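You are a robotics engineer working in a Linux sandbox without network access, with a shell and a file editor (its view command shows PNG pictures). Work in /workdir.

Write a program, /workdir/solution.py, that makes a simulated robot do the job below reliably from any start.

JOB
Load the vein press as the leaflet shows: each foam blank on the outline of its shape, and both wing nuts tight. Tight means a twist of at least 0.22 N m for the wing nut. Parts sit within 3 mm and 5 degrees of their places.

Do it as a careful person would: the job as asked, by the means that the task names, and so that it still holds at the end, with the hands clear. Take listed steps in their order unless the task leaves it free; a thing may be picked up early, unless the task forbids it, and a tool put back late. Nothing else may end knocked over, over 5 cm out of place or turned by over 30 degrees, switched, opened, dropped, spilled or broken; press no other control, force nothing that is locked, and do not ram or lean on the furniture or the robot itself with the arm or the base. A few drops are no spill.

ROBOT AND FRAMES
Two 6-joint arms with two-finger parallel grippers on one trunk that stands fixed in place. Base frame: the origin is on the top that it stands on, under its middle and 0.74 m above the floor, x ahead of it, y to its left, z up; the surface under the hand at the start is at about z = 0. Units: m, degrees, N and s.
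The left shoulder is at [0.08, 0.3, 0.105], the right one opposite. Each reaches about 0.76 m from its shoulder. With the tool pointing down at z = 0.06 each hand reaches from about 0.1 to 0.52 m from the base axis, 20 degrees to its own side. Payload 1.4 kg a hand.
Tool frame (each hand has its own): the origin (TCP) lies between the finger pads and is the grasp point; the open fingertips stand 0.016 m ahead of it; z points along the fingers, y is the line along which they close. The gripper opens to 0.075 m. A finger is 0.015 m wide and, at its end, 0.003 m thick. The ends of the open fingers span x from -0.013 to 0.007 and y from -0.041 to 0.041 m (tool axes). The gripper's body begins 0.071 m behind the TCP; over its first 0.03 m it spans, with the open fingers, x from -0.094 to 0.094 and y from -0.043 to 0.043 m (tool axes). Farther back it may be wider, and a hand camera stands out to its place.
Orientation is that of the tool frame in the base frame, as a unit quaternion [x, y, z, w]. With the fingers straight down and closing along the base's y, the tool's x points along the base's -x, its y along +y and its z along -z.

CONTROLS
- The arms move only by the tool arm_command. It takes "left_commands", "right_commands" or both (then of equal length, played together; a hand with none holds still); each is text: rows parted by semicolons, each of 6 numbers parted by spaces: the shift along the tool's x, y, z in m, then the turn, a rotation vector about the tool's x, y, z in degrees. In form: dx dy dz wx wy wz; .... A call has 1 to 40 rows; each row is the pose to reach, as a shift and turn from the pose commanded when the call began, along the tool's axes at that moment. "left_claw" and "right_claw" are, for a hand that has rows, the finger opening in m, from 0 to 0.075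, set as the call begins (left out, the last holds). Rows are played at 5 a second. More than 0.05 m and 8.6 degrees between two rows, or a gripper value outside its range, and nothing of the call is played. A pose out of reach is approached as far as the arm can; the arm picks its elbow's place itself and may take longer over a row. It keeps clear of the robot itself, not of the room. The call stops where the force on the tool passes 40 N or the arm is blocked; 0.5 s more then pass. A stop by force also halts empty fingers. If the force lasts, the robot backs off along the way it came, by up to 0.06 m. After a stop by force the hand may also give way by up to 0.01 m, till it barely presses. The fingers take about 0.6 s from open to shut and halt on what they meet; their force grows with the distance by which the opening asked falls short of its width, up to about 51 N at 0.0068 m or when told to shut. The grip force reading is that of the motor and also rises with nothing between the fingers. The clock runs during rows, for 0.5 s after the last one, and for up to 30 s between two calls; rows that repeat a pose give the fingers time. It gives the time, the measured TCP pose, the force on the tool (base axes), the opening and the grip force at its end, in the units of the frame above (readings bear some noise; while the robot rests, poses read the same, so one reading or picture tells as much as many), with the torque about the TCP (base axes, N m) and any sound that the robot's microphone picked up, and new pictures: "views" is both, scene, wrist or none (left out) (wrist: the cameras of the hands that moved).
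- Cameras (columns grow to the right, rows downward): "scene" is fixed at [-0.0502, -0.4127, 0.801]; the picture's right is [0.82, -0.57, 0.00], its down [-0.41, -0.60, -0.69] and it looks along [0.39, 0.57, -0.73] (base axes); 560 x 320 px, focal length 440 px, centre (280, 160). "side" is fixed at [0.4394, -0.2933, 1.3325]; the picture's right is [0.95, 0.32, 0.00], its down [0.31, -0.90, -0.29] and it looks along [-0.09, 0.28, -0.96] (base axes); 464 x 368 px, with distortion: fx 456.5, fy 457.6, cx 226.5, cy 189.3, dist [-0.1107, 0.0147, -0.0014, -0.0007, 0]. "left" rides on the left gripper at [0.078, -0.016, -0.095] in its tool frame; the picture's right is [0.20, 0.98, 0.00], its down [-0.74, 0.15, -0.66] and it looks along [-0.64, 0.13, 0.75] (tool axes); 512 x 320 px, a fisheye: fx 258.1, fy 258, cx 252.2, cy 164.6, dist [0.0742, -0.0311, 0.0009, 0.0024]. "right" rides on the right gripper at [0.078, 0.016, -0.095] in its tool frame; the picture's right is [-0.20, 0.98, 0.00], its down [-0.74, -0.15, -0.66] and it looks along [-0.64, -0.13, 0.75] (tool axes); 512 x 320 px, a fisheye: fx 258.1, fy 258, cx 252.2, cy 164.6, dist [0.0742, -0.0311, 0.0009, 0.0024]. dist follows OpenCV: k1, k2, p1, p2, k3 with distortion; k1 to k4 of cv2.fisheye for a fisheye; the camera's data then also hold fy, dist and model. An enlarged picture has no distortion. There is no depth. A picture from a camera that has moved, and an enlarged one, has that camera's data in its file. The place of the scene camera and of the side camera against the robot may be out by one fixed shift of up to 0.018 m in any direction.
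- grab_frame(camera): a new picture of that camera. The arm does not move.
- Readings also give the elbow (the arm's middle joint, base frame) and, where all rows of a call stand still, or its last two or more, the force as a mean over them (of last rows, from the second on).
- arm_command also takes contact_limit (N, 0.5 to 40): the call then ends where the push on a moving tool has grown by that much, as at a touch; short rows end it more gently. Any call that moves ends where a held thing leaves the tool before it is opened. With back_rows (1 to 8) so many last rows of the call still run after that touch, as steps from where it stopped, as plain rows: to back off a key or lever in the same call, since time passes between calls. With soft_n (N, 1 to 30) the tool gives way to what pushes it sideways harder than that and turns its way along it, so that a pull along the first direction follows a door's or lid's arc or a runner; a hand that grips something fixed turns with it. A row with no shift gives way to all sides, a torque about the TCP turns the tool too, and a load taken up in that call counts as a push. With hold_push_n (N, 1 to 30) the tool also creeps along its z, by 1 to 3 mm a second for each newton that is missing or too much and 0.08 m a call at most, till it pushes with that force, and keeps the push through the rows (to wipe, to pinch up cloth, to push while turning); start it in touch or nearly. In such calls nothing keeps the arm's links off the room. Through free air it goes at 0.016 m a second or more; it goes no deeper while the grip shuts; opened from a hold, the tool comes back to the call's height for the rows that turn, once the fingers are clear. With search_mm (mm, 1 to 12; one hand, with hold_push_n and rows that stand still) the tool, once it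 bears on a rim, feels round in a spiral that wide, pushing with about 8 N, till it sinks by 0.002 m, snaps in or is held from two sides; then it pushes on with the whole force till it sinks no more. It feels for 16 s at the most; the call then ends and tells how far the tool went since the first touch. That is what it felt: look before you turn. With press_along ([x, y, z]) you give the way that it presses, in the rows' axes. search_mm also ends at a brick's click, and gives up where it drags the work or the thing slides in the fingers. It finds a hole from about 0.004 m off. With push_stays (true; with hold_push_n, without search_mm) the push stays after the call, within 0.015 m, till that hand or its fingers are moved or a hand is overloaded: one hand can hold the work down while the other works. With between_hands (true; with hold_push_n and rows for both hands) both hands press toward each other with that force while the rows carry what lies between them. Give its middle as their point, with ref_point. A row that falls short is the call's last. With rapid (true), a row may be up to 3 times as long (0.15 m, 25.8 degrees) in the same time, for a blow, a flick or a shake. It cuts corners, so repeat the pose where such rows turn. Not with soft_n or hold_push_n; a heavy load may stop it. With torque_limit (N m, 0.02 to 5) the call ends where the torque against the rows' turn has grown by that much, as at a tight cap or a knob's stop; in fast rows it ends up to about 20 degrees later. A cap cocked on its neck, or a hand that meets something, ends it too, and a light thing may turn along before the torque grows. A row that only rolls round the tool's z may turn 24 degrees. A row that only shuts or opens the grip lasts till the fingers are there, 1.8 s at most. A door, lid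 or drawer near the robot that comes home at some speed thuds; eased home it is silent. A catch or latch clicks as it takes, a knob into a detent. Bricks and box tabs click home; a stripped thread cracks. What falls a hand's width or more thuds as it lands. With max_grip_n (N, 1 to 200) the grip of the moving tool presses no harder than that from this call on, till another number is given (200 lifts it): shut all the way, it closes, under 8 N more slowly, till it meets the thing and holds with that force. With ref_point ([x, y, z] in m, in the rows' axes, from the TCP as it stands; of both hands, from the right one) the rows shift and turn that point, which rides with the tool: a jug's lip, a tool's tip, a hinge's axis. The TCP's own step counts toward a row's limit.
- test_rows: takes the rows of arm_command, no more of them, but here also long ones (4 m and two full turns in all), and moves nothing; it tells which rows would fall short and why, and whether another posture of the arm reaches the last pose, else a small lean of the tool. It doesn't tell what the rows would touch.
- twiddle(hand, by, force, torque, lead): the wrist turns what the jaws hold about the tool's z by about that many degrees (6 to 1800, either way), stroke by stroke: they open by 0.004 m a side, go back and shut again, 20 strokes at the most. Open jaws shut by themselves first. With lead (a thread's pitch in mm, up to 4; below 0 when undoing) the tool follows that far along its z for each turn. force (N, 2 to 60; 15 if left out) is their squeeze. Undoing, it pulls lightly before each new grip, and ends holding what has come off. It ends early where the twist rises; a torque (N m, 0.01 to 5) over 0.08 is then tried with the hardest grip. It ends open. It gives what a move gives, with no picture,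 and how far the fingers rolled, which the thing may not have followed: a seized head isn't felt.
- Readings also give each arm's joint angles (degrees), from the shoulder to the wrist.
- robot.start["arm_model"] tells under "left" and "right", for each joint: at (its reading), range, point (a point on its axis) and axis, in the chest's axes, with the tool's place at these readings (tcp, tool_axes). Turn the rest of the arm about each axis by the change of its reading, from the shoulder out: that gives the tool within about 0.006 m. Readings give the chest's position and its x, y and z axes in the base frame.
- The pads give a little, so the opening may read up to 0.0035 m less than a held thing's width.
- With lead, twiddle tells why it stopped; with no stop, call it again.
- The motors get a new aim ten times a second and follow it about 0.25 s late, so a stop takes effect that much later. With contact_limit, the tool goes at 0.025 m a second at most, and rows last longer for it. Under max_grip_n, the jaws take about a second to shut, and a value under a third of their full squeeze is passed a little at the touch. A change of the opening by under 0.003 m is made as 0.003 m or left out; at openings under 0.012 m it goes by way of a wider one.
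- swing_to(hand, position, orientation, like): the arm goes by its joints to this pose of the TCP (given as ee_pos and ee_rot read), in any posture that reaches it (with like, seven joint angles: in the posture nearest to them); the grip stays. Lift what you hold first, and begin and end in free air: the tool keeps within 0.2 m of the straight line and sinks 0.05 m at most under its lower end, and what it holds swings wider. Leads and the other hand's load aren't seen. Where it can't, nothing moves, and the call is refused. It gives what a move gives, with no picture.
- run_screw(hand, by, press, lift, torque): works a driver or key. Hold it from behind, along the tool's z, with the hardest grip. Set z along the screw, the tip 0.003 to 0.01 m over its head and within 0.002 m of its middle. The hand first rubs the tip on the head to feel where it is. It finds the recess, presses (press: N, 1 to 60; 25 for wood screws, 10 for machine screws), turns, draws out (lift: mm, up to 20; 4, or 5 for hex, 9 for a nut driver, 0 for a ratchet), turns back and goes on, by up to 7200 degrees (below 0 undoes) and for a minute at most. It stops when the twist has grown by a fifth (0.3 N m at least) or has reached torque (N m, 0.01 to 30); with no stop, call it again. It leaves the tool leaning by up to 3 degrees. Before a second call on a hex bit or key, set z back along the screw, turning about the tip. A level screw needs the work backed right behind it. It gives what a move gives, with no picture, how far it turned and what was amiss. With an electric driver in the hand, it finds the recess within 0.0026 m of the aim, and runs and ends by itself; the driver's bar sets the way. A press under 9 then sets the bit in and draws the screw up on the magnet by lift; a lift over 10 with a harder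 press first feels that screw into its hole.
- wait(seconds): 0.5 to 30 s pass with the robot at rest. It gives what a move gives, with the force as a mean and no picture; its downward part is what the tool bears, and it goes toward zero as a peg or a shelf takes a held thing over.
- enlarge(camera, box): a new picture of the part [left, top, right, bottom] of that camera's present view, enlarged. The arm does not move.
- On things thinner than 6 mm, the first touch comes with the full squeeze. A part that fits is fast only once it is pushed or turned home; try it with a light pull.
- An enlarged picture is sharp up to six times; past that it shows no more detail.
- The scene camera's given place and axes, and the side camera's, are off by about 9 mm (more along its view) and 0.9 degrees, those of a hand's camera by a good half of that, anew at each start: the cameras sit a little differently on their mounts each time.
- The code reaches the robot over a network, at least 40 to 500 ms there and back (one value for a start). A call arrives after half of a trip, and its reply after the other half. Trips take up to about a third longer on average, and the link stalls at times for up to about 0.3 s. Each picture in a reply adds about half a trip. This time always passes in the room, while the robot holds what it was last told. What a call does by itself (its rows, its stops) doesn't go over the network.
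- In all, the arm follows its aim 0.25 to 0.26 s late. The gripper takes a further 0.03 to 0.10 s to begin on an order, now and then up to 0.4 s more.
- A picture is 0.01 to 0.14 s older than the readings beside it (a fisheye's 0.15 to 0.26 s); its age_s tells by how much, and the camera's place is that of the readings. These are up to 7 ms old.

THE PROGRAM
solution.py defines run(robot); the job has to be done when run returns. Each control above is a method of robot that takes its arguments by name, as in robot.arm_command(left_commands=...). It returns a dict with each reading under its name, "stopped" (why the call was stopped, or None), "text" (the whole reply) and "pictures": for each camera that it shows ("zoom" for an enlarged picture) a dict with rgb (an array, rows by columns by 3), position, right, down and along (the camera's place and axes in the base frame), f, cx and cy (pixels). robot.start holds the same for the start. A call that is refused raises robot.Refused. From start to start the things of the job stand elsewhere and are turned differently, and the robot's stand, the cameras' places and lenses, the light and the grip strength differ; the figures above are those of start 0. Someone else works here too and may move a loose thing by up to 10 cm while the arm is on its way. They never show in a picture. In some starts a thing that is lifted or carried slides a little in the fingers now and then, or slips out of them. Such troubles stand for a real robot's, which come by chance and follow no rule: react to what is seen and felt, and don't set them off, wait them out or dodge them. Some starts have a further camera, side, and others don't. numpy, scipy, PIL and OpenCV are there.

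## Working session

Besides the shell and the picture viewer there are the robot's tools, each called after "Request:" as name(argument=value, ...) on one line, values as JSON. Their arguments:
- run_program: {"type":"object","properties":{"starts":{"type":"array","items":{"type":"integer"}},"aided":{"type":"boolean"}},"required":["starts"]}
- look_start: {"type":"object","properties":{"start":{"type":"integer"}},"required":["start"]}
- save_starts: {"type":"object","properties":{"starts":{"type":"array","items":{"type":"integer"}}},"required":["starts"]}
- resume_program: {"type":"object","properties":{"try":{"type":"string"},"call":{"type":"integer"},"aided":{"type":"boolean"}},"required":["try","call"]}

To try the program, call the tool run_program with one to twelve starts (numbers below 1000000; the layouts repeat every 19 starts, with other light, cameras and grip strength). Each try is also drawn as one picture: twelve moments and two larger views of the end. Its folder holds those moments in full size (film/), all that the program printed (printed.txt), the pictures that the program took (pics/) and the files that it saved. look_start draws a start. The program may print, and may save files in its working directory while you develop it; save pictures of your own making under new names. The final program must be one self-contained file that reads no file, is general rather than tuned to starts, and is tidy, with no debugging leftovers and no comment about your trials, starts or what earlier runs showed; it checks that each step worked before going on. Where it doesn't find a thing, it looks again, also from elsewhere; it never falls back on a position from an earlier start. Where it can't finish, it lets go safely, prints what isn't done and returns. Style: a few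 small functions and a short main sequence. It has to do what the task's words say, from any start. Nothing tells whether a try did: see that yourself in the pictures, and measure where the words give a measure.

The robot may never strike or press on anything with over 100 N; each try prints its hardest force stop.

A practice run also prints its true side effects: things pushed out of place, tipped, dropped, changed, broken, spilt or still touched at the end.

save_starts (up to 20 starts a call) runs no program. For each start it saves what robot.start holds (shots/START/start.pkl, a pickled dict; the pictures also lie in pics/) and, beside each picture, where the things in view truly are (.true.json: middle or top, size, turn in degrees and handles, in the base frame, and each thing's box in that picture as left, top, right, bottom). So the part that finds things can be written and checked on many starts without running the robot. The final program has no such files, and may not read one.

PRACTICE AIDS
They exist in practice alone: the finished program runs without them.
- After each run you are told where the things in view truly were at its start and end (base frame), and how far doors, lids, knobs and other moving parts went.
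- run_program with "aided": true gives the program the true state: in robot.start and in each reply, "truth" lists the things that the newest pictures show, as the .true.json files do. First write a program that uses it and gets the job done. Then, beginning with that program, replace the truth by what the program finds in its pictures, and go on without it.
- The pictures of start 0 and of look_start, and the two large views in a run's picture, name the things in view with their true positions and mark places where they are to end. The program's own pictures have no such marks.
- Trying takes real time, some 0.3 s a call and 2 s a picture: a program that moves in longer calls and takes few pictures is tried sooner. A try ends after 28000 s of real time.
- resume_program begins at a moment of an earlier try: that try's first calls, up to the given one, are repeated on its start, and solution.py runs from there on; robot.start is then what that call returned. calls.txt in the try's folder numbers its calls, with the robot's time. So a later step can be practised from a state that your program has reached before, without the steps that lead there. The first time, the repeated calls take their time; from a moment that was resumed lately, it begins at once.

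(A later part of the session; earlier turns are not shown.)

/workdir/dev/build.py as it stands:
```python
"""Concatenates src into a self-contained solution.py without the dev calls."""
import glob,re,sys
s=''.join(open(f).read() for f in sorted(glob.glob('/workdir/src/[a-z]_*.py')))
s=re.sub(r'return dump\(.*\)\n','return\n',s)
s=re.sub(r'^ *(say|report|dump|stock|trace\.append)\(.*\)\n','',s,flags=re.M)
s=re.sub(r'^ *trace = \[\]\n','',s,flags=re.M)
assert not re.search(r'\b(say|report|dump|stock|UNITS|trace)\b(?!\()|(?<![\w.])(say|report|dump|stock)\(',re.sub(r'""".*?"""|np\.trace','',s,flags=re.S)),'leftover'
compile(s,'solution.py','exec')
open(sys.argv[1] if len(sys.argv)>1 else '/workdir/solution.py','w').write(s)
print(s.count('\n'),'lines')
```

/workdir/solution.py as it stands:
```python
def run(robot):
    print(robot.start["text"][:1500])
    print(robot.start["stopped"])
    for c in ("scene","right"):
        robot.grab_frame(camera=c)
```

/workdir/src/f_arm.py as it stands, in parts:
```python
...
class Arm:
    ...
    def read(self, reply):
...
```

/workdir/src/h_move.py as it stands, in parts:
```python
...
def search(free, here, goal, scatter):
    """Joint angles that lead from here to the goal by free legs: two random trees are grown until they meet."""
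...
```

```bash
cd /workdir && cat > /tmp/bl.py <<'EOF'
import glob,re,numpy as np,json
np.set_printoptions(precision=1,suppress=True)
vec=lambda s:np.array(s.split(),float)
out={}
for r in sorted(glob.glob('runs/04[0-9]_*')+glob.glob('runs/05[0-3]_*')):
    try: L=open(r+'/log.txt').read().splitlines()
    except: continue
    plan=None
    for i,l in enumerate(L):
        if l.startswith('plan '): plan=l
        if l.startswith('placed') and plan and 'blank' in plan and 'mould' in plan:
            b='leaf' if 'leaf' in plan else 'petal'; m='teal' if b=='leaf' else 'cream'
            eb=[x for x in L[max(0,i-12):i] if b+' blank q' in x and 'err [' in x]; em=[x for x in L[max(0,i-12):i] if m+' mould q' in x and 'err [' in x]
            if not eb or not em: continue
            e=vec(re.search(r'err \[(.*)\]',eb[-1])[1])-vec(re.search(r'err \[(.*)\]',em[-1])[1])
            st=int(r.split('start')[1]); flip=st%19 in (3,18)
            own=np.array([-e[1],e[0]])*(-1 if flip else 1)
            hold=vec(re.search(r'\[(.*)\]',plan)[1])
            out.setdefault((b,flip),[]).append(np.r_[own,e[2]])
            print(r[5:],b,flip,'meas-true',own,round(e[2],1),'placed',vec(re.search(r'\[(.*)\]',l)[1])[3:],'hold',hold[:3])
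for k,v in out.items(): print(k,len(v),np.mean(v,0),np.std(v,0))
EOF
python3 /tmp/bl.py | grep -v "petal False\|petal True"
```

```text
040_start20 leaf False meas-true [-0.5  0.1] 0.5 placed [-0.5  0.   0.9] hold [ 13.9 159.4  -2.5]
040_start22 leaf True meas-true [1.4 0.1] 0.3 placed [1.4 0.8 0.7] hold [  0. 150.   0.]
040_start23 leaf False meas-true [0.3 0.2] 0.3 placed [0.3 0.2 0.8] hold [  0. 180.   0.]
040_start24 leaf False meas-true [-0.2 -0.9] 0.8 placed [0.8 1.1 1.3] hold [ 13.9 159.4  -2.5]
040_start26 leaf False meas-true [-0.  -0.1] 0.1 placed [1.  0.1 0.7] hold [  0. 180.   0.]
041_start25 leaf False meas-true [-0.   0.2] 0.4 placed [-0.1  1.3  1. ] hold [  0. 180.   0.]
041_start26 leaf False meas-true [0.1 0.2] 0.4 placed [0.1 0.  0.9] hold [  0. 180.   0.]
042_start22 leaf True meas-true [2.2 0.5] -0.1 placed [-2.2 -1.5  0.5] hold [-177.3   31.3    0. ]
042_start22 leaf True meas-true [ 1.6 -0.4] 1.1 placed [0.4 0.4 1.5] hold [-180.    0.    0.]
042_start27 leaf False meas-true [-0.6 -0.3] 0.4 placed [0.4 0.4 1. ] hold [  0. 180.   0.]
042_start28 leaf False meas-true [0.4 0.9] 0.2 placed [ 0.3 -0.2  0.8] hold [ 14.8 169.4  -1.3]
042_start32 leaf False meas-true [1. 0.] 0.8 placed [-1.  -0.   1.3] hold [-177.3    0.    31.3]
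042_start33 leaf False meas-true [ 1.  -0.3] 0.0 placed [1.1 0.5 0.5] hold [ 14.8 169.4  -1.3]
042_start37 leaf True meas-true [-0.1  0.7] 0.0 placed [-1.2  0.1  0.5] hold [-180.    0.    0.]
046_start21 leaf False meas-true [0.6 0.2] 0.6 placed [-0.4  0.2  1.2] hold [  0. 180.   0.]
046_start29 leaf False meas-true [ 0.4 -0.3] 0.0 placed [1.4 0.8 0.6] hold [ 14.8 169.4  -1.3]
046_start30 leaf False meas-true [ 0.3 -0.1] 0.0 placed [0.3 0.8 0.5] hold [  0. 180.   0.]
046_start31 leaf False meas-true [0.8 0.3] 0.3 placed [0.9 0.1 0.9] hold [  0. 180.   0.]
046_start34 leaf False meas-true [0.6 0.4] 0.3 placed [0.4 0.4 0.9] hold [  0. 180.   0.]
046_start35 leaf False meas-true [-0.9 -0.8] -0.1 placed [0.2 1.4 0.4] hold [  0. 180.   0.]
052_start41 leaf True meas-true [ 2.6 -0.6] 0.1 placed [-0.7 -0.5  0.6] hold [-180.    0.    0.]
052_start43 leaf False meas-true [-0.5 -0.2] 0.1 placed [1.6 0.8 0.6] hold [ 14.8 169.4  -1.3]
052_start45 leaf False meas-true [-0.   0.5] 0.5 placed [0.  0.3 0.9] hold [  0. 180.   0.]
052_start51 leaf False meas-true [1.1 0.2] 0.0 placed [0.1 0.1 0.5] hold [-177.3    0.    31.3]
052_start52 leaf False meas-true [0.8 0.5] 0.1 placed [0.8 0.4 0.6] hold [ 14.8 169.4  -1.3]
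052_start56 leaf True meas-true [-0.9  0.9] 0.6 placed [ 0.1 -0.   1.2] hold [-180.    0.    0.]
('leaf', False) 20 [0.2 0.  0.3] [0.6 0.4 0.3]
('petal', False) 20 [-0.   0.  -0.3] [0.5 0.5 0.3]
('leaf', True) 6 [1.1 0.2 0.3] [1.2 0.6 0.4]
('petal', True) 5 [-0.1  0.  -0. ] [0.4 0.2 0.3]
```

```bash
cd /workdir && python3 dev/build.py /tmp/sol.py && python3 - <<'EOF'
import ast,re,collections
s=open('/tmp/sol.py').read(); t=ast.parse(s)
for f in ast.walk(t):
    if isinstance(f,ast.FunctionDef):
        names={n.id for n in ast.walk(f) if isinstance(n,ast.Name) and isinstance(n.ctx,ast.Load)}
        stores={n.id for n in ast.walk(f) if isinstance(n,ast.Name) and isinstance(n.ctx,ast.Store)}
        for a in f.args.args:
            if a.arg not in names and a.arg!='self': print('unused arg',f.name,a.arg)
        for n in stores-names-{'_'}: print('unused var',f.name,n)
        if len(re.findall(r'\b%s\b'%f.name,s))<2: print('unused fn',f.name)
for n in t.body:
    if isinstance(n,ast.Assign):
        for x in ast.walk(n):
            if isinstance(x,ast.Name) and isinstance(x.ctx,ast.Store) and len(re.findall(r'\b%s\b'%x.id,s))<2: print('unused const',x.id)
print([l for l in s.splitlines() if '#' in l and not l.startswith('# ---')])
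EOF
```

```text
1882 lines
unused arg find_press arm
unused arg sinks scene
unused arg recover trouble
unused fn run
unused fn rays
["# Colours against the board's, as ranges of log(red / green), log(green / blue) and log(brightness).", '        except Slipped:  # foam that gives way is taken for that, too', "GRIPS = {  # the width, then choices of the place along the part, the fingertips' height, the hand's turn and its lean", '            if 2 * MM < arm.opening < 10 * MM:  # the fingers have shut on a post']
```

```bash
cd /workdir && grep -n "find_press\|sinks(\|recover(\|\.rays(\|as trouble" src/*.py && grep -n "def recover" -A6 src/j_job.py && grep -n "def sinks" -A8 src/j_job.py && grep -n "def rays" -A10 src/c_see.py
```

```text
src/h_move.py:193:def find_press(scene, arm):
src/j_job.py:16:            find_press(scene, arm)
src/j_job.py:183:def sinks(scene, part, goal, height, aside=(0, 0)):
src/j_job.py:194:    if sinks(scene, part, goal, height) or check_held(scene, part) and sinks(scene, part, goal, height):
src/j_job.py:199:        if sinks(scene, part, goal, height - 1.5 * MM, aside):
src/j_job.py:257:def recover(scene, trouble):
src/j_job.py:290:        except Trouble as trouble:
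src/j_job.py:292:            recover(scene, trouble)
src/l_main.py:18:        except Trouble as trouble:
src/l_main.py:19:            recover(scene, trouble)
src/l_main.py:76:    except Trouble as trouble:
257:def recover(scene, trouble):
258-    """Gets the hands into free air after a step that failed."""
259-    say("TROUBLE", trouble)
260-    dump(scene, "trouble%d" % scene.arms[0].robot.n)
261-    for arm in scene.arms:
262-        with suppress(Trouble):
263-            if 2 * MM < arm.opening < 10 * MM:  # the fingers have shut on a post
183:def sinks(scene, part, goal, height, aside=(0, 0)):
184-    """Lowers the part to that height over its goal, and tells whether it got there."""
185-    arm = part.parent
186-    arm.slide(shift(*aside) @ target(part, goal, height), shake=0.7)
187-    say("down", round(height * 1e3), np.array(aside) / MM, twist_of(inv(target(part, goal, height)) @ arm.T) / UNITS, arm.reply[arm.hand + "_ft_force"])
188-    return arm.T[2, 3] - target(part, goal, max(height, 0))[2, 3] < 4 * MM
189-
190-
191-def feel_down(scene, part, goal, height, asides):
32:    def rays(self, pixels):
33-        flat = (pixels - self.centre) / self.f
34-        if self.bend is None:
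35-            return np.c_[flat, np.ones(len(flat))]
36-        radius = angle = norm(flat, axis=1)
37-        for _ in range(4):
38-            angle = radius / np.polyval(self.bend, angle ** 2)
39-        return np.c_[unit(flat) * np.sin(angle)[:, None], np.cos(angle)]
40-
41-    def shows(self, points, border=3):
42-        pixels = self.project(points)
```

```bash
cd /workdir && sed -i 's/find_press(scene, arm)/find_press(scene)/; s/sinks(scene, part/sinks(part/g; s/recover(scene, trouble)/recover(scene)/' src/h_move.py src/j_job.py src/l_main.py && sed -i 's/say("TROUBLE", trouble)/say("TROUBLE", sys.exc_info()[1])/; 290s/except Trouble as trouble:/except Trouble:/' src/j_job.py && sed -i '18s/except Trouble as trouble:/except Trouble:/' src/l_main.py && sed -i '32,40d' src/c_see.py && python3 dev/build.py && diff dev/solution_054.py solution.py; python3 -c "import solution"
```

```text
1873 lines
199c199
< UNSEEN = Shape(box((0, 900), (-900, 900), (0, 125)), box((440, 900), (-900, 900), (0, 280)))
---
> UNSEEN = Shape(box((0, 900), (-900, 900), (0, 125)), box((410, 900), (-900, 900), (0, 280)))
257,265d256
<     def rays(self, pixels):
<         flat = (pixels - self.centre) / self.f
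<         if self.bend is None:
<             return np.c_[flat, np.ones(len(flat))]
<         radius = angle = norm(flat, axis=1)
<         for _ in range(4):
<             angle = radius / np.polyval(self.bend, angle ** 2)
<         return np.c_[unit(flat) * np.sin(angle)[:, None], np.cos(angle)]
< 
665,666c656,657
<         self.tell(self.robot.swing_to, hand=self.hand, position=T[:3, 3].tolist(),
<                   orientation=Rotation.from_matrix(T[:3, :3]).as_quat().tolist())
---
>         reply = self.tell(self.robot.swing_to, hand=self.hand, position=T[:3, 3].tolist(),
>                           orientation=Rotation.from_matrix(T[:3, :3]).as_quat().tolist())
667a659,661
>         if reply["stopped"]:
>             self.aim, self.adrift = self.q + self.sag, True
>             raise Trouble(reply["stopped"])
1122a1117,1122
> def stand_back(scene):
>     """Draws each hand back and up, away from whatever stands beside it, before it goes sideways."""
>     for arm in scene.arms:
>         arm.swing(arm.chain.solve(shift(0.26, arm.T[1, 3], 0.2) @ DOWN))
> 
> 
1126,1127d1125
<     for arm in scene.arms:
<         arm.swing(parked(arm))
1161c1159
< def find_press(scene, arm):
---
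> def find_press(scene):
1401c1399
<             find_press(scene, arm)
---
>             find_press(scene)
1565c1563
< def sinks(scene, part, goal, height, aside=(0, 0)):
---
> def sinks(part, goal, height, aside=(0, 0)):
1575c1573
<     if sinks(scene, part, goal, height) or check_held(scene, part) and sinks(scene, part, goal, height):
---
>     if sinks(part, goal, height) or check_held(scene, part) and sinks(part, goal, height):
1580c1578
<         if sinks(scene, part, goal, height - 1.5 * MM, aside):
---
>         if sinks(part, goal, height - 1.5 * MM, aside):
1636c1634
< def recover(scene, trouble):
---
> def recover(scene):
1666c1664
<         except Trouble as trouble:
---
>         except Trouble:
1668c1666
<             recover(scene, trouble)
---
>             recover(scene)
1817,1818c1815,1816
<         except Trouble as trouble:
<             recover(scene, trouble)
---
>         except Trouble:
>             recover(scene)
1866a1865
>         insist(scene, stand_back)
```

Request:
run_program(starts=[84,82,70,72,73,75])

```text
start 84: the program ran to its end; ended at 1856 s after 845 calls; force stops 0; side effects: none; picture: runs/058_start84/film.png
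truly, at the start (base frame, m): press base middle [0.28, 0.2, 0.056], turned -90.0 degrees; teal mould middle [0.305, 0.415, 0.016], turned -90.0 degrees; foam leaf blank middle [0.313, 0.029, 0.019], turned -90.0 degrees; cream mould middle [0.4, 0.415, 0.016], turned -90.0 degrees; foam petal blank middle [0.225, 0.03, 0.019], turned -90.0 degrees; blue mould middle [0.184, 0.405, 0.016], turned -117.0 degrees; clamp bar middle [0.405, 0.2, 0.016], turned -90.0 degrees; thick washer middle [0.356, 0.121, 0.014], turned -45.0 degrees; thick washer middle [0.351, 0.166, 0.014], turned -70.0 degrees; wing nut middle [0.399, -0.091, 0.018], turned 109.0 degrees; wing nut middle [0.317, -0.083, 0.018], turned 120.0 degrees; red plug middle [0.326, -0.309, 0.007], turned -90.0 degrees; vein press leaflet middle [0.561, 0.227, 0.133], turned -90.0 degrees; press work board middle [0.3, 0.2, 0.009], turned -90.0 degrees; red plug middle [0.326, -0.381, 0.007], turned -90.0 degrees; red lead middle [0.217, -0.345, 0.003]
truly, at the end (base frame, m): press base middle [0.28, 0.2, 0.056], turned -90.0 degrees; teal mould middle [0.28, 0.201, 0.03], turned -90.0 degrees; foam leaf blank middle [0.278, 0.2, 0.038], turned -90.0 degrees; cream mould middle [0.28, 0.2, 0.047], turned -91.0 degrees; foam petal blank middle [0.28, 0.199, 0.055], turned -91.0 degrees; blue mould middle [0.28, 0.201, 0.063], turned -90.0 degrees; clamp bar middle [0.28, 0.2, 0.077], turned -91.0 degrees; thick washer middle [0.28, 0.13, 0.088], turned -134.0 degrees; thick washer middle [0.281, 0.271, 0.089], turned -160.0 degrees; wing nut middle [0.28, 0.27, 0.105], turned 156.0 degrees; wing nut middle [0.279, 0.13, 0.105], turned -70.0 degrees; red plug middle [0.326, -0.381, 0.007], turned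 -90.0 degrees; red lead middle [0.217, -0.345, 0.003]; red plug middle [0.326, -0.309, 0.007], turned -90.0 degrees; white plug middle [0.326, -0.458, 0.007], turned -90.0 degrees; press work board middle [0.3, 0.2, 0.009], turned -90.0 degrees
The press is loaded and both wing nuts are tight.

start 82: the program ran to its end; ended at 1984 s after 878 calls; force stops 0; side effects: none; picture: runs/058_start82/film.png
truly, at the start (base frame, m): press base middle [0.28, 0.2, 0.056], turned -90.0 degrees; teal mould middle [0.305, 0.415, 0.016], turned -90.0 degrees; foam leaf blank middle [0.313, 0.029, 0.019], turned -90.0 degrees; cream mould middle [0.4, 0.415, 0.016], turned -90.0 degrees; foam petal blank middle [0.225, 0.03, 0.019], turned -90.0 degrees; blue mould middle [0.163, 0.475, 0.016], turned -170.0 degrees; clamp bar middle [0.375, 0.231, 0.016], turned -90.0 degrees; thick washer middle [0.42, 0.26, 0.014], turned 117.0 degrees; thick washer middle [0.424, 0.158, 0.014], turned -61.0 degrees; wing nut middle [0.154, 0.123, 0.018], turned 40.0 degrees; wing nut middle [0.163, 0.189, 0.018], turned 88.0 degrees; red plug middle [0.326, -0.309, 0.007], turned -90.0 degrees; vein press leaflet middle [0.557, 0.226, 0.133], turned -89.0 degrees; press work board middle [0.3, 0.2, 0.009], turned -90.0 degrees; red plug middle [0.326, -0.381, 0.007], turned -90.0 degrees; red lead middle [0.217, -0.345, 0.003]
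truly, at the end (base frame, m): press base middle [0.28, 0.201, 0.056], turned -91.0 degrees; teal mould middle [0.28, 0.201, 0.03], turned -91.0 degrees; foam leaf blank middle [0.279, 0.199, 0.038], turned -90.0 degrees; cream mould middle [0.28, 0.201, 0.047], turned -91.0 degrees; foam petal blank middle [0.281, 0.202, 0.055], turned -90.0 degrees; blue mould middle [0.28, 0.202, 0.063], turned -91.0 degrees; clamp bar middle [0.28, 0.202, 0.077], turned 89.0 degrees; thick washer middle [0.28, 0.131, 0.088], turned 84.0 degrees; thick washer middle [0.281, 0.271, 0.089], turned -89.0 degrees; wing nut middle [0.28, 0.271, 0.105], turned -102.0 degrees; wing nut middle [0.279, 0.131, 0.105], turned -62.0 degrees; red lead middle [0.217, -0.345, 0.003]; red plug middle [0.326, -0.381, 0.007], turned -90.0 degrees; red plug middle [0.326, -0.309, 0.007], turned -90.0 degrees; white plug middle [0.326, -0.458, 0.007], turned -90.0 degrees; press work board middle [0.3, 0.201, 0.009], turned -90.0 degrees
The press is loaded and both wing nuts are tight.

start 70: the program ran to its end; ended at 2216 s after 947 calls; force stops 0; side effects: none; picture: runs/058_start70/film.png
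truly, at the start (base frame, m): press base middle [0.33, 0.0, 0.056], turned -90.0 degrees; teal mould middle [0.355, 0.215, 0.016], turned -90.0 degrees; foam leaf blank middle [0.363, -0.171, 0.019], turned -90.0 degrees; cream mould middle [0.45, 0.215, 0.016], turned -90.0 degrees; foam petal blank middle [0.275, -0.17, 0.019], turned -90.0 degrees; blue mould middle [0.19, 0.108, 0.015], turned 3.0 degrees; clamp bar middle [0.455, 0.0, 0.016], turned -90.0 degrees; thick washer middle [0.467, -0.124, 0.014], turned -145.0 degrees; thick washer middle [0.41, 0.053, 0.014], turned 169.0 degrees; wing nut middle [0.283, -0.302, 0.018], turned 86.0 degrees; wing nut middle [0.201, -0.148, 0.018], turned -42.0 degrees; red plug middle [0.376, -0.509, 0.007], turned -90.0 degrees; red lead middle [0.267, -0.545, 0.003]; red plug middle [0.376, -0.581, 0.007], turned -90.0 degrees; press work board middle [0.35, 0.0, 0.009], turned -90.0 degrees; vein press leaflet middle [0.613, -0.003, 0.133], turned -91.0 degrees
truly, at the end (base frame, m): press base middle [0.331, 0.001, 0.056], turned -91.0 degrees; teal mould middle [0.331, 0.001, 0.03], turned -91.0 degrees; foam leaf blank middle [0.329, 0.002, 0.038], turned -91.0 degrees; cream mould middle [0.331, 0.001, 0.046], turned -91.0 degrees; foam petal blank middle [0.331, 0.002, 0.055], turned -91.0 degrees; blue mould middle [0.331, 0.0, 0.063], turned -91.0 degrees; clamp bar middle [0.331, 0.001, 0.077], turned -91.0 degrees; thick washer middle [0.33, -0.069, 0.089], turned 127.0 degrees; thick washer middle [0.332, 0.071, 0.089], turned -172.0 degrees; wing nut middle [0.332, 0.071, 0.105], turned 6.0 degrees; wing nut middle [0.329, -0.069, 0.105], turned -115.0 degrees; red lead middle [0.267, -0.545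, 0.003]; red plug middle [0.376, -0.509, 0.007], turned -90.0 degrees; red plug middle [0.376, -0.581, 0.007], turned -90.0 degrees; white plug middle [0.376, -0.658, 0.007], turned -90.0 degrees; press work board middle [0.35, 0.0, 0.009], turned -90.0 degrees
The press is loaded and both wing nuts are tight.

start 72: the program ran to its end; ended at 1729 s after 958 calls; force stops 0; side effects: none; picture: runs/058_start72/film.png
truly, at the start (base frame, m): press base middle [0.33, 0.2, 0.056], turned -90.0 degrees; teal mould middle [0.355, 0.415, 0.016], turned -90.0 degrees; foam leaf blank middle [0.363, 0.029, 0.019], turned -90.0 degrees; cream mould middle [0.45, 0.415, 0.016], turned -90.0 degrees; foam petal blank middle [0.275, 0.03, 0.019], turned -90.0 degrees; blue mould middle [0.221, 0.468, 0.016], turned 169.0 degrees; clamp bar middle [0.443, 0.169, 0.016], turned 94.0 degrees; thick washer middle [0.45, 0.045, 0.014], turned 90.0 degrees; thick washer middle [0.45, -0.015, 0.014], turned 90.0 degrees; wing nut middle [0.247, 0.235, 0.018], turned -92.0 degrees; wing nut middle [0.238, -0.049, 0.018], turned -27.0 degrees; red plug middle [0.376, -0.309, 0.007], turned -90.0 degrees; red plug middle [0.376, -0.381, 0.007], turned -90.0 degrees; press work board middle [0.35, 0.2, 0.009], turned -90.0 degrees; red lead middle [0.267, -0.345, 0.003]; white plug middle [0.376, -0.458, 0.007], turned -90.0 degrees
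truly, at the end (base frame, m): press base middle [0.33, 0.2, 0.056], turned -91.0 degrees; teal mould middle [0.331, 0.199, 0.03], turned -91.0 degrees; foam leaf blank middle [0.328, 0.198, 0.038], turned -90.0 degrees; cream mould middle [0.329, 0.199, 0.047], turned -90.0 degrees; foam petal blank middle [0.331, 0.198, 0.055], turned -90.0 degrees; blue mould middle [0.331, 0.199, 0.063], turned -91.0 degrees; clamp bar middle [0.331, 0.2, 0.077], turned -91.0 degrees; thick washer middle [0.33, 0.129, 0.088], turned 63.0 degrees; thick washer middle [0.331, 0.269, 0.089], turned 105.0 degrees; wing nut middle [0.329, 0.13, 0.105], turned -173.0 degrees; wing nut middle [0.331, 0.27, 0.106], turned 30.0 degrees; red lead middle [0.267, -0.345, 0.003]; red plug middle [0.376, -0.381, 0.007], turned -90.0 degrees; white plug middle [0.376, -0.458, 0.007], turned -90.0 degrees; red plug middle [0.376, -0.309, 0.007], turned -90.0 degrees; press work board middle [0.35, 0.2, 0.009], turned -90.0 degrees
The press is loaded and both wing nuts are tight.

start 73: the program ran to its end; ended at 1741 s after 904 calls; force stops 0; side effects: none; picture: runs/058_start73/film.png
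truly, at the start (base frame, m): press base middle [0.33, 0.2, 0.056], turned -90.0 degrees; teal mould middle [0.355, 0.415, 0.016], turned -90.0 degrees; foam leaf blank middle [0.363, 0.029, 0.019], turned -90.0 degrees; cream mould middle [0.45, 0.415, 0.016], turned -90.0 degrees; foam petal blank middle [0.275, 0.03, 0.019], turned -90.0 degrees; blue mould middle [0.259, 0.436, 0.016], turned 105.0 degrees; clamp bar middle [0.448, 0.163, 0.016], turned 106.0 degrees; thick washer middle [0.432, 0.03, 0.014], turned 54.0 degrees; thick washer middle [0.45, -0.015, 0.014], turned 90.0 degrees; wing nut middle [0.206, 0.063, 0.018], turned 62.0 degrees; wing nut middle [0.42, -0.104, 0.018], turned -37.0 degrees; red plug middle [0.376, -0.309, 0.007], turned -90.0 degrees; red plug middle [0.376, -0.381, 0.007], turned -90.0 degrees; press work board middle [0.35, 0.2, 0.009], turned -90.0 degrees; red lead middle [0.267, -0.345, 0.003]; white plug middle [0.376, -0.458, 0.007], turned -90.0 degrees
truly, at the end (base frame, m): press base middle [0.33, 0.2, 0.056], turned -90.0 degrees; teal mould middle [0.331, 0.2, 0.03], turned -90.0 degrees; foam leaf blank middle [0.329, 0.199, 0.038], turned -90.0 degrees; cream mould middle [0.33, 0.2, 0.047], turned -91.0 degrees; foam petal blank middle [0.33, 0.2, 0.055], turned -91.0 degrees; blue mould middle [0.331, 0.2, 0.063], turned -90.0 degrees; clamp bar middle [0.331, 0.2, 0.077], turned -90.0 degrees; thick washer middle [0.33, 0.13, 0.088], turned 40.0 degrees; thick washer middle [0.331, 0.27, 0.089], turned 2.0 degrees; wing nut middle [0.33, 0.13, 0.105], turned -99.0 degrees; wing nut middle [0.331, 0.27, 0.106], turned 15.0 degrees; red lead middle [0.267, -0.345, 0.003]; red plug middle [0.376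, -0.381, 0.007], turned -90.0 degrees; red plug middle [0.376, -0.309, 0.007], turned -90.0 degrees; white plug middle [0.376, -0.458, 0.007], turned -90.0 degrees; press work board middle [0.35, 0.2, 0.009], turned -90.0 degrees
The press is loaded and both wing nuts are tight.

start 75: the program ran to its end; ended at 1952 s after 1042 calls; force stops 0; side effects: none; picture: runs/058_start75/film.png
truly, at the start (base frame, m): press base middle [0.332, 0.151, 0.056], turned 176.0 degrees; teal mould middle [0.355, 0.315, 0.016], turned -90.0 degrees; foam leaf blank middle [0.363, -0.071, 0.019], turned -90.0 degrees; cream mould middle [0.45, 0.315, 0.016], turned -90.0 degrees; foam petal blank middle [0.275, -0.07, 0.019], turned -90.0 degrees; blue mould middle [0.221, 0.389, 0.016], turned 154.0 degrees; clamp bar middle [0.465, 0.115, 0.016], turned 92.0 degrees; thick washer middle [0.4, 0.036, 0.014], turned 87.0 degrees; thick washer middle [0.428, -0.099, 0.014], turned -21.0 degrees; wing nut middle [0.328, -0.204, 0.018], turned 159.0 degrees; wing nut middle [0.189, 0.072, 0.008], turned -9.0 degrees; red plug middle [0.376, -0.409, 0.007], turned -90.0 degrees; red plug middle [0.376, -0.481, 0.007], turned -90.0 degrees; press work board middle [0.35, 0.1, 0.009], turned -90.0 degrees; red lead middle [0.267, -0.445, 0.003]; white plug middle [0.376, -0.558, 0.007], turned -90.0 degrees
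truly, at the end (base frame, m): press base middle [0.332, 0.151, 0.056], turned 176.0 degrees; teal mould middle [0.331, 0.151, 0.03], turned 176.0 degrees; foam leaf blank middle [0.332, 0.153, 0.038], turned 176.0 degrees; cream mould middle [0.332, 0.152, 0.047], turned 176.0 degrees; foam petal blank middle [0.332, 0.151, 0.055], turned 176.0 degrees; blue mould middle [0.332, 0.151, 0.063], turned 176.0 degrees; clamp bar middle [0.331, 0.151, 0.077], turned 176.0 degrees; thick washer middle [0.262, 0.156, 0.088], turned -51.0 degrees; thick washer middle [0.401, 0.146, 0.089], turned -135.0 degrees; wing nut middle [0.401, 0.147, 0.106], turned -154.0 degrees; wing nut middle [0.262, 0.156, 0.105], turned -170.0 degrees; red lead middle [0.267, -0.445, 0.003]; red plug middle [0.376, -0.409, 0.007], turned -90.0 degrees; red plug middle [0.376, -0.481, 0.007], turned -90.0 degrees; white plug middle [0.376, -0.558, 0.007], turned -90.0 degrees; press work board middle [0.35, 0.1, 0.009], turned -90.0 degrees
The press is loaded and both wing nuts are tight.
```

Request:
run_program(starts=[71,74,79,88,78,83])

```text
start 71: the program ran to its end; ended at 1762 s after 857 calls; force stops 0; side effects: none; picture: runs/059_start71/film.png
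truly, at the start (base frame, m): press base middle [0.33, 0.1, 0.056], turned -90.0 degrees; teal mould middle [0.355, 0.315, 0.016], turned -90.0 degrees; foam leaf blank middle [0.363, -0.071, 0.019], turned -90.0 degrees; cream mould middle [0.45, 0.315, 0.016], turned -90.0 degrees; foam petal blank middle [0.275, -0.07, 0.019], turned -90.0 degrees; blue mould middle [0.212, 0.201, 0.016], turned -81.0 degrees; clamp bar middle [0.455, 0.1, 0.016], turned -90.0 degrees; thick washer middle [0.398, 0.116, 0.014], turned 116.0 degrees; thick washer middle [0.424, -0.062, 0.014], turned -127.0 degrees; wing nut middle [0.238, -0.228, 0.008], turned 93.0 degrees; wing nut middle [0.247, 0.035, 0.018], turned 172.0 degrees; red plug middle [0.376, -0.409, 0.007], turned -90.0 degrees; red plug middle [0.376, -0.481, 0.007], turned -90.0 degrees; press work board middle [0.35, 0.1, 0.009], turned -90.0 degrees; red lead middle [0.267, -0.445, 0.003]; vein press leaflet middle [0.612, 0.118, 0.133], turned -91.0 degrees
truly, at the end (base frame, m): press base middle [0.331, 0.101, 0.056], turned -90.0 degrees; teal mould middle [0.331, 0.1, 0.03], turned -91.0 degrees; foam leaf blank middle [0.33, 0.098, 0.038], turned -91.0 degrees; cream mould middle [0.331, 0.1, 0.046], turned -90.0 degrees; foam petal blank middle [0.332, 0.1, 0.055], turned -90.0 degrees; blue mould middle [0.331, 0.101, 0.063], turned -91.0 degrees; clamp bar middle [0.331, 0.1, 0.077], turned 89.0 degrees; thick washer middle [0.331, 0.171, 0.089], turned 34.0 degrees; thick washer middle [0.33, 0.031, 0.089], turned -148.0 degrees; wing nut middle [0.331, 0.171, 0.105], turned -4.0 degrees; wing nut middle [0.33, 0.031, 0.105], turned 0.0 degrees; red lead middle [0.267, -0.445, 0.003];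 red plug middle [0.376, -0.409, 0.007], turned -90.0 degrees; red plug middle [0.376, -0.481, 0.007], turned -90.0 degrees; white plug middle [0.376, -0.558, 0.007], turned -90.0 degrees; press work board middle [0.35, 0.1, 0.009], turned -90.0 degrees
The press is loaded and both wing nuts are tight.

start 74: the program ran to its end; ended at 2061 s after 894 calls; force stops 0; side effects: none; picture: runs/059_start74/film.png
truly, at the start (base frame, m): press base middle [0.33, 0.1, 0.056], turned -90.0 degrees; teal mould middle [0.355, 0.315, 0.016], turned -90.0 degrees; foam leaf blank middle [0.363, -0.071, 0.019], turned -90.0 degrees; cream mould middle [0.45, 0.315, 0.016], turned -90.0 degrees; foam petal blank middle [0.275, -0.07, 0.019], turned -90.0 degrees; blue mould middle [0.195, 0.158, 0.015], turned 57.0 degrees; clamp bar middle [0.455, 0.1, 0.016], turned -90.0 degrees; thick washer middle [0.417, -0.089, 0.014], turned -177.0 degrees; thick washer middle [0.409, 0.089, 0.014], turned -25.0 degrees; wing nut middle [0.395, -0.169, 0.018], turned -179.0 degrees; wing nut middle [0.486, -0.153, 0.018], turned 130.0 degrees; red plug middle [0.376, -0.409, 0.007], turned -90.0 degrees; red plug middle [0.376, -0.481, 0.007], turned -90.0 degrees; press work board middle [0.35, 0.1, 0.009], turned -90.0 degrees; red lead middle [0.267, -0.445, 0.003]; white plug middle [0.376, -0.558, 0.007], turned -90.0 degrees
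truly, at the end (base frame, m): press base middle [0.33, 0.101, 0.056], turned -91.0 degrees; teal mould middle [0.331, 0.1, 0.03], turned -90.0 degrees; foam leaf blank middle [0.329, 0.099, 0.038], turned -90.0 degrees; cream mould middle [0.33, 0.1, 0.046], turned -91.0 degrees; foam petal blank middle [0.329, 0.101, 0.055], turned -90.0 degrees; blue mould middle [0.331, 0.101, 0.063], turned -90.0 degrees; clamp bar middle [0.331, 0.101, 0.077], turned -91.0 degrees; thick washer middle [0.33, 0.031, 0.089], turned -172.0 degrees; thick washer middle [0.332, 0.17, 0.089], turned -112.0 degrees; wing nut middle [0.331, 0.171, 0.105], turned 27.0 degrees; wing nut middle [0.33, 0.031, 0.105], turned -25.0 degrees; red lead middle [0.267, -0.445, 0.003]; red plug middle [0.376, -0.409, 0.007], turned -90.0 degrees; red plug middle [0.376, -0.481, 0.007], turned -90.0 degrees; white plug middle [0.376, -0.558, 0.007], turned -90.0 degrees; press work board middle [0.35, 0.1, 0.009], turned -90.0 degrees
The press is loaded and both wing nuts are tight.

start 79: the program ran to its end; ended at 1948 s after 933 calls; force stops 0; side effects: none; picture: runs/059_start79/film.png
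truly, at the start (base frame, m): press base middle [0.287, 0.142, 0.056], turned 96.0 degrees; teal mould middle [0.305, 0.365, 0.016], turned -90.0 degrees; foam leaf blank middle [0.313, -0.021, 0.019], turned -90.0 degrees; cream mould middle [0.4, 0.365, 0.016], turned -90.0 degrees; foam petal blank middle [0.225, -0.02, 0.019], turned -90.0 degrees; blue mould middle [0.21, 0.414, 0.016], turned -74.0 degrees; clamp bar middle [0.405, 0.15, 0.016], turned -90.0 degrees; thick washer middle [0.38, -0.027, 0.014], turned -10.0 degrees; thick washer middle [0.364, 0.035, 0.014], turned -16.0 degrees; wing nut middle [0.139, -0.014, 0.008], turned 13.0 degrees; wing nut middle [0.313, -0.132, 0.018], turned 171.0 degrees; red plug middle [0.326, -0.359, 0.007], turned -90.0 degrees; press work board middle [0.3, 0.15, 0.009], turned -90.0 degrees; vein press leaflet middle [0.563, 0.119, 0.133], turned -90.0 degrees; red plug middle [0.326, -0.431, 0.007], turned -90.0 degrees; red lead middle [0.217, -0.395, 0.003]
truly, at the end (base frame, m): press base middle [0.287, 0.142, 0.056], turned 95.0 degrees; teal mould middle [0.288, 0.141, 0.03], turned 95.0 degrees; foam leaf blank middle [0.29, 0.141, 0.038], turned 95.0 degrees; cream mould middle [0.286, 0.141, 0.047], turned 95.0 degrees; foam petal blank middle [0.286, 0.142, 0.055], turned 95.0 degrees; blue mould middle [0.287, 0.141, 0.063], turned 95.0 degrees; clamp bar middle [0.287, 0.141, 0.077], turned -85.0 degrees; thick washer middle [0.293, 0.072, 0.089], turned 89.0 degrees; thick washer middle [0.28, 0.211, 0.088], turned 95.0 degrees; wing nut middle [0.281, 0.212, 0.105], turned 70.0 degrees; wing nut middle [0.293, 0.072, 0.106], turned 137.0 degrees; red lead middle [0.217, -0.395, 0.003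]; red plug middle [0.326, -0.359, 0.007], turned -90.0 degrees; red plug middle [0.326, -0.431, 0.007], turned -90.0 degrees; white plug middle [0.326, -0.508, 0.007], turned -90.0 degrees; press work board middle [0.3, 0.15, 0.009], turned -90.0 degrees
The press is loaded and both wing nuts are tight.

start 88: the program ran to its end; ended at 1733 s after 813 calls; force stops 0; side effects: none; picture: runs/059_start88/film.png
truly, at the start (base frame, m): press base middle [0.33, 0.25, 0.056], turned -90.0 degrees; teal mould middle [0.355, 0.465, 0.016], turned -90.0 degrees; foam leaf blank middle [0.363, 0.079, 0.019], turned -90.0 degrees; cream mould middle [0.45, 0.465, 0.016], turned -90.0 degrees; foam petal blank middle [0.275, 0.08, 0.019], turned -90.0 degrees; blue mould middle [0.221, 0.49, 0.016], turned 102.0 degrees; clamp bar middle [0.426, 0.254, 0.016], turned -102.0 degrees; thick washer middle [0.414, 0.124, 0.014], turned 108.0 degrees; thick washer middle [0.452, 0.128, 0.014], turned -6.0 degrees; wing nut middle [0.187, -0.049, 0.008], turned -30.0 degrees; wing nut middle [0.256, -0.037, 0.017], turned 109.0 degrees; red plug middle [0.376, -0.259, 0.007], turned -90.0 degrees; red plug middle [0.376, -0.331, 0.007], turned -90.0 degrees; press work board middle [0.35, 0.25, 0.009], turned -90.0 degrees; white plug middle [0.376, -0.408, 0.007], turned -90.0 degrees; red lead middle [0.267, -0.295, 0.003]
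truly, at the end (base frame, m): press base middle [0.33, 0.25, 0.056], turned -90.0 degrees; teal mould middle [0.331, 0.25, 0.03], turned -90.0 degrees; foam leaf blank middle [0.33, 0.249, 0.038], turned -90.0 degrees; cream mould middle [0.331, 0.25, 0.047], turned -90.0 degrees; foam petal blank middle [0.332, 0.25, 0.055], turned -90.0 degrees; blue mould middle [0.331, 0.251, 0.063], turned -90.0 degrees; clamp bar middle [0.331, 0.251, 0.077], turned -90.0 degrees; thick washer middle [0.331, 0.32, 0.089], turned 17.0 degrees; thick washer middle [0.331, 0.18, 0.088], turned 2.0 degrees; wing nut middle [0.331, 0.32, 0.106], turned -137.0 degrees; wing nut middle [0.33, 0.18, 0.105], turned -77.0 degrees; red lead middle [0.267, -0.295, 0.003]; red plug middle [0.376, -0.331, 0.007], turned -90.0 degrees; white plug middle [0.376, -0.408, 0.007], turned -90.0 degrees; red plug middle [0.376, -0.259, 0.007], turned -90.0 degrees; press work board middle [0.35, 0.25, 0.009], turned -90.0 degrees
The press is loaded and both wing nuts are tight.

start 78: the program ran to its end; ended at 1905 s after 880 calls; force stops 0; side effects: none; picture: runs/059_start78/film.png
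truly, at the start (base frame, m): press base middle [0.33, 0.2, 0.056], turned -90.0 degrees; teal mould middle [0.365, 0.398, 0.016], turned 82.0 degrees; foam leaf blank middle [0.363, 0.029, 0.019], turned -90.0 degrees; cream mould middle [0.45, 0.415, 0.016], turned -90.0 degrees; foam petal blank middle [0.275, 0.03, 0.019], turned -90.0 degrees; blue mould middle [0.189, 0.428, 0.015], turned 21.0 degrees; clamp bar middle [0.455, 0.2, 0.016], turned -90.0 degrees; thick washer middle [0.45, 0.086, 0.014], turned -149.0 degrees; thick washer middle [0.45, -0.015, 0.014], turned 90.0 degrees; wing nut middle [0.219, -0.115, 0.018], turned 102.0 degrees; wing nut middle [0.353, -0.132, 0.008], turned 92.0 degrees; red plug middle [0.376, -0.309, 0.007], turned -90.0 degrees; red plug middle [0.376, -0.381, 0.007], turned -90.0 degrees; press work board middle [0.35, 0.2, 0.009], turned -90.0 degrees; red lead middle [0.267, -0.345, 0.003]; white plug middle [0.376, -0.458, 0.007], turned -90.0 degrees
truly, at the end (base frame, m): press base middle [0.33, 0.201, 0.056], turned -90.0 degrees; teal mould middle [0.33, 0.201, 0.03], turned -90.0 degrees; foam leaf blank middle [0.328, 0.2, 0.038], turned -90.0 degrees; cream mould middle [0.33, 0.202, 0.047], turned -90.0 degrees; foam petal blank middle [0.33, 0.201, 0.055], turned -91.0 degrees; blue mould middle [0.331, 0.202, 0.063], turned -90.0 degrees; clamp bar middle [0.331, 0.201, 0.077], turned 90.0 degrees; thick washer middle [0.331, 0.131, 0.088], turned -155.0 degrees; thick washer middle [0.331, 0.27, 0.089], turned 20.0 degrees; wing nut middle [0.33, 0.131, 0.105], turned -72.0 degrees; wing nut middle [0.331, 0.271, 0.105], turned 151.0 degrees; red lead middle [0.267, -0.345, 0.003]; red plug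 middle [0.376, -0.381, 0.007], turned -90.0 degrees; red plug middle [0.376, -0.309, 0.007], turned -90.0 degrees; white plug middle [0.376, -0.458, 0.007], turned -90.0 degrees; press work board middle [0.35, 0.201, 0.009], turned -90.0 degrees
The press is loaded and both wing nuts are tight.

start 83: the program ran to its end; ended at 1751 s after 901 calls; force stops 0; side effects: none; picture: runs/059_start83/film.png
truly, at the start (base frame, m): press base middle [0.28, 0.15, 0.056], turned -90.0 degrees; teal mould middle [0.305, 0.365, 0.016], turned -90.0 degrees; foam leaf blank middle [0.313, -0.021, 0.019], turned -90.0 degrees; cream mould middle [0.4, 0.365, 0.016], turned -90.0 degrees; foam petal blank middle [0.225, -0.02, 0.019], turned -90.0 degrees; blue mould middle [0.172, 0.175, 0.016], turned 76.0 degrees; clamp bar middle [0.37, 0.17, 0.016], turned -90.0 degrees; thick washer middle [0.428, 0.106, 0.014], turned -95.0 degrees; thick washer middle [0.4, 0.035, 0.014], turned -66.0 degrees; wing nut middle [0.389, -0.188, 0.012], turned 180.0 degrees; wing nut middle [0.373, -0.123, 0.018], turned 156.0 degrees; red plug middle [0.326, -0.359, 0.007], turned -90.0 degrees; vein press leaflet middle [0.567, 0.191, 0.133], turned -90.0 degrees; press work board middle [0.3, 0.15, 0.009], turned -90.0 degrees; red plug middle [0.326, -0.431, 0.007], turned -90.0 degrees; red lead middle [0.217, -0.395, 0.003]
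truly, at the end (base frame, m): press base middle [0.28, 0.15, 0.056], turned -90.0 degrees; teal mould middle [0.281, 0.15, 0.03], turned -90.0 degrees; foam leaf blank middle [0.279, 0.148, 0.038], turned -91.0 degrees; cream mould middle [0.279, 0.15, 0.047], turned -90.0 degrees; foam petal blank middle [0.28, 0.15, 0.055], turned -90.0 degrees; blue mould middle [0.28, 0.15, 0.063], turned -91.0 degrees; clamp bar middle [0.28, 0.15, 0.077], turned -91.0 degrees; thick washer middle [0.28, 0.22, 0.088], turned -119.0 degrees; thick washer middle [0.279, 0.08, 0.089], turned -93.0 degrees; wing nut middle [0.28, 0.08, 0.106], turned -50.0 degrees; wing nut middle [0.281, 0.22, 0.105], turned -112.0 degrees; red lead middle [0.217, -0.395, 0.003]; red plug middle [0.326, -0.359, 0.007], turned -90.0 degrees; red plug middle [0.326, -0.431, 0.007], turned -90.0 degrees; white plug middle [0.326, -0.508, 0.007], turned -90.0 degrees; press work board middle [0.3, 0.15, 0.009], turned -90.0 degrees
The press is loaded and both wing nuts are tight.
```

```bash
cd /workdir && cp solution.py dev/solution_058.py
```

```text
(no output)
```

```bash
cd /workdir && tail -62 runs/059_start83/calls.txt | awk '{printf "%s:%.1f%s ", $1, $2-p, ($4=="arm_command"?"":"("$4")"); p=$2}'; cat > solution.py <<'EOF'
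def run(robot):
    def show(tag, r):
        nuts=[(t["centre"],t["yaw"]) for t in r.get("truth",[]) if "nut" in t["name"]]
        print(tag,[(h,r[h+"_ft_torque"][2],r[h+"_grip_width"]) for h in ("left","right")],nuts)
    show("held",robot.wait(seconds=1))
    hand=max(("left","right"),key=lambda h:abs(robot.start[h+"_ft_torque"][2]))
    show("truth",robot.arm_command(**{hand+"_commands":"0 0 0 0 0 0"},views="both"))
    show("open",robot.arm_command(**{hand+"_commands":";".join(["0 0 0 0 0 0"]*8),hand+"_claw":0.059},views="both"))
EOF
```

```text
840:1667.1(enlarge) 841:6.8 842:3.0 843:2.3 844:1.0 845:1.1 846:1.0 847:1.1 848:1.1 849:1.1 850:1.0 851:1.1 852:1.0 853:1.1 854:1.1 855:1.0 856:1.1 857:1.1 858:1.1 859:1.0 860:1.1 861:1.0 862:1.1 863:1.1 864:1.0 865:1.1 866:1.0 867:1.1 868:1.0 869:1.1 870:1.0 871:1.1 872:1.1 873:1.0 874:1.1 875:1.1 876:1.0 877:1.1 878:1.0 879:1.1 880:1.1 881:2.4 882:5.7 883:0.1(grab_frame) 884:0.3(enlarge) 885:0.2(enlarge) 886:0.3(enlarge) 887:2.1 888:3.1 889:2.6 890:1.1 891:1.1 892:1.0 893:1.1 894:1.1 895:1.0 896:1.1 897:1.0 898:1.2 899:2.2 900:1.0 901:2.6 
```

Request:
resume_program(try="059_start83", call=880, aided=true)

```text
start 83: the program ran to its end; ended at 1724 s after 3 calls; force stops 0; side effects: none; picture: runs/060_start83/film.png
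truly, at the start (base frame, m): press base middle [0.28, 0.15, 0.056], turned -90.0 degrees; teal mould middle [0.305, 0.365, 0.016], turned -90.0 degrees; foam leaf blank middle [0.313, -0.021, 0.019], turned -90.0 degrees; cream mould middle [0.4, 0.365, 0.016], turned -90.0 degrees; foam petal blank middle [0.225, -0.02, 0.019], turned -90.0 degrees; blue mould middle [0.172, 0.175, 0.016], turned 76.0 degrees; clamp bar middle [0.37, 0.17, 0.016], turned -90.0 degrees; thick washer middle [0.428, 0.106, 0.014], turned -95.0 degrees; thick washer middle [0.4, 0.035, 0.014], turned -66.0 degrees; wing nut middle [0.389, -0.188, 0.012], turned 180.0 degrees; wing nut middle [0.373, -0.123, 0.018], turned 156.0 degrees; red plug middle [0.326, -0.359, 0.007], turned -90.0 degrees; vein press leaflet middle [0.567, 0.191, 0.133], turned -90.0 degrees; press work board middle [0.3, 0.15, 0.009], turned -90.0 degrees; red plug middle [0.326, -0.431, 0.007], turned -90.0 degrees; red lead middle [0.217, -0.395, 0.003]
truly, at the end (base frame, m): press base middle [0.28, 0.15, 0.056], turned -90.0 degrees; teal mould middle [0.281, 0.15, 0.03], turned -90.0 degrees; foam leaf blank middle [0.279, 0.148, 0.038], turned -91.0 degrees; cream mould middle [0.279, 0.15, 0.047], turned -90.0 degrees; foam petal blank middle [0.28, 0.15, 0.055], turned -90.0 degrees; blue mould middle [0.28, 0.15, 0.063], turned -91.0 degrees; clamp bar middle [0.28, 0.15, 0.077], turned -91.0 degrees; thick washer middle [0.28, 0.22, 0.088], turned -119.0 degrees; thick washer middle [0.279, 0.08, 0.089], turned -93.0 degrees; wing nut middle [0.28, 0.08, 0.106], turned -50.0 degrees; wing nut middle [0.28, 0.22, 0.105], turned -110.0 degrees; press work board middle [0.3, 0.15, 0.009],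 turned -90.0 degrees; red lead middle [0.217, -0.395, 0.003]; red plug middle [0.326, -0.359, 0.007], turned -90.0 degrees; red plug middle [0.326, -0.431, 0.007], turned -90.0 degrees; white plug middle [0.326, -0.508, 0.007], turned -90.0 degrees
held [('left', 0.54, 0.0156), ('right', 0.0, 0.0593)] [([0.28, 0.08, 0.106], -50.0), ([0.28, 0.22, 0.105], -110.0)]
truth [('left', 0.58, 0.0156), ('right', -0.02, 0.0593)] [([0.279, 0.08, 0.106], -50.0), ([0.28, 0.22, 0.105], -110.0)]
open [('left', 0.03, 0.0593), ('right', 0.02, 0.0593)] [([0.28, 0.08, 0.106], -50.0), ([0.28, 0.22, 0.105], -110.0)]
```

Request:
resume_program(try="059_start83", call=898, aided=true)

```text
start 83: the program ran to its end; ended at 1750 s after 3 calls; force stops 0; side effects: none; picture: runs/061_start83/film.png
truly, at the start (base frame, m): press base middle [0.28, 0.15, 0.056], turned -90.0 degrees; teal mould middle [0.305, 0.365, 0.016], turned -90.0 degrees; foam leaf blank middle [0.313, -0.021, 0.019], turned -90.0 degrees; cream mould middle [0.4, 0.365, 0.016], turned -90.0 degrees; foam petal blank middle [0.225, -0.02, 0.019], turned -90.0 degrees; blue mould middle [0.172, 0.175, 0.016], turned 76.0 degrees; clamp bar middle [0.37, 0.17, 0.016], turned -90.0 degrees; thick washer middle [0.428, 0.106, 0.014], turned -95.0 degrees; thick washer middle [0.4, 0.035, 0.014], turned -66.0 degrees; wing nut middle [0.389, -0.188, 0.012], turned 180.0 degrees; wing nut middle [0.373, -0.123, 0.018], turned 156.0 degrees; red plug middle [0.326, -0.359, 0.007], turned -90.0 degrees; vein press leaflet middle [0.567, 0.191, 0.133], turned -90.0 degrees; press work board middle [0.3, 0.15, 0.009], turned -90.0 degrees; red plug middle [0.326, -0.431, 0.007], turned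 -90.0 degrees; red lead middle [0.217, -0.395, 0.003]
truly, at the end (base frame, m): press base middle [0.28, 0.15, 0.056], turned -90.0 degrees; teal mould middle [0.281, 0.15, 0.03], turned -90.0 degrees; cream mould middle [0.279, 0.15, 0.047], turned -90.0 degrees; blue mould middle [0.28, 0.15, 0.063], turned -91.0 degrees; clamp bar middle [0.28, 0.15, 0.077], turned -91.0 degrees; thick washer middle [0.28, 0.22, 0.088], turned -119.0 degrees; thick washer middle [0.279, 0.08, 0.089], turned -93.0 degrees; wing nut middle [0.279, 0.08, 0.106], turned -50.0 degrees; wing nut middle [0.281, 0.22, 0.105], turned -112.0 degrees; press work board middle [0.3, 0.15, 0.009], turned -90.0 degrees; red lead middle [0.217, -0.395, 0.003]; red plug middle [0.326, -0.359, 0.007], turned -90.0 degrees; red plug middle [0.326, -0.431, 0.007], turned -90.0 degrees; white plug middle [0.326, -0.508, 0.007], turned -90.0 degrees; vein press leaflet middle [0.567, 0.191, 0.133], turned -90.0 degrees
held [('left', 0.51, 0.0156), ('right', 0.0, 0.0593)] [([0.28, 0.08, 0.106], -50.0), ([0.281, 0.22, 0.105], -112.0)]
truth [('left', 0.54, 0.0156), ('right', -0.02, 0.0593)] [([0.28, 0.08, 0.106], -50.0), ([0.281, 0.22, 0.105], -112.0)]
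open [('left', 0.03, 0.0593), ('right', 0.02, 0.0593)] [([0.279, 0.08, 0.106], -50.0), ([0.281, 0.22, 0.105], -112.0)]
```

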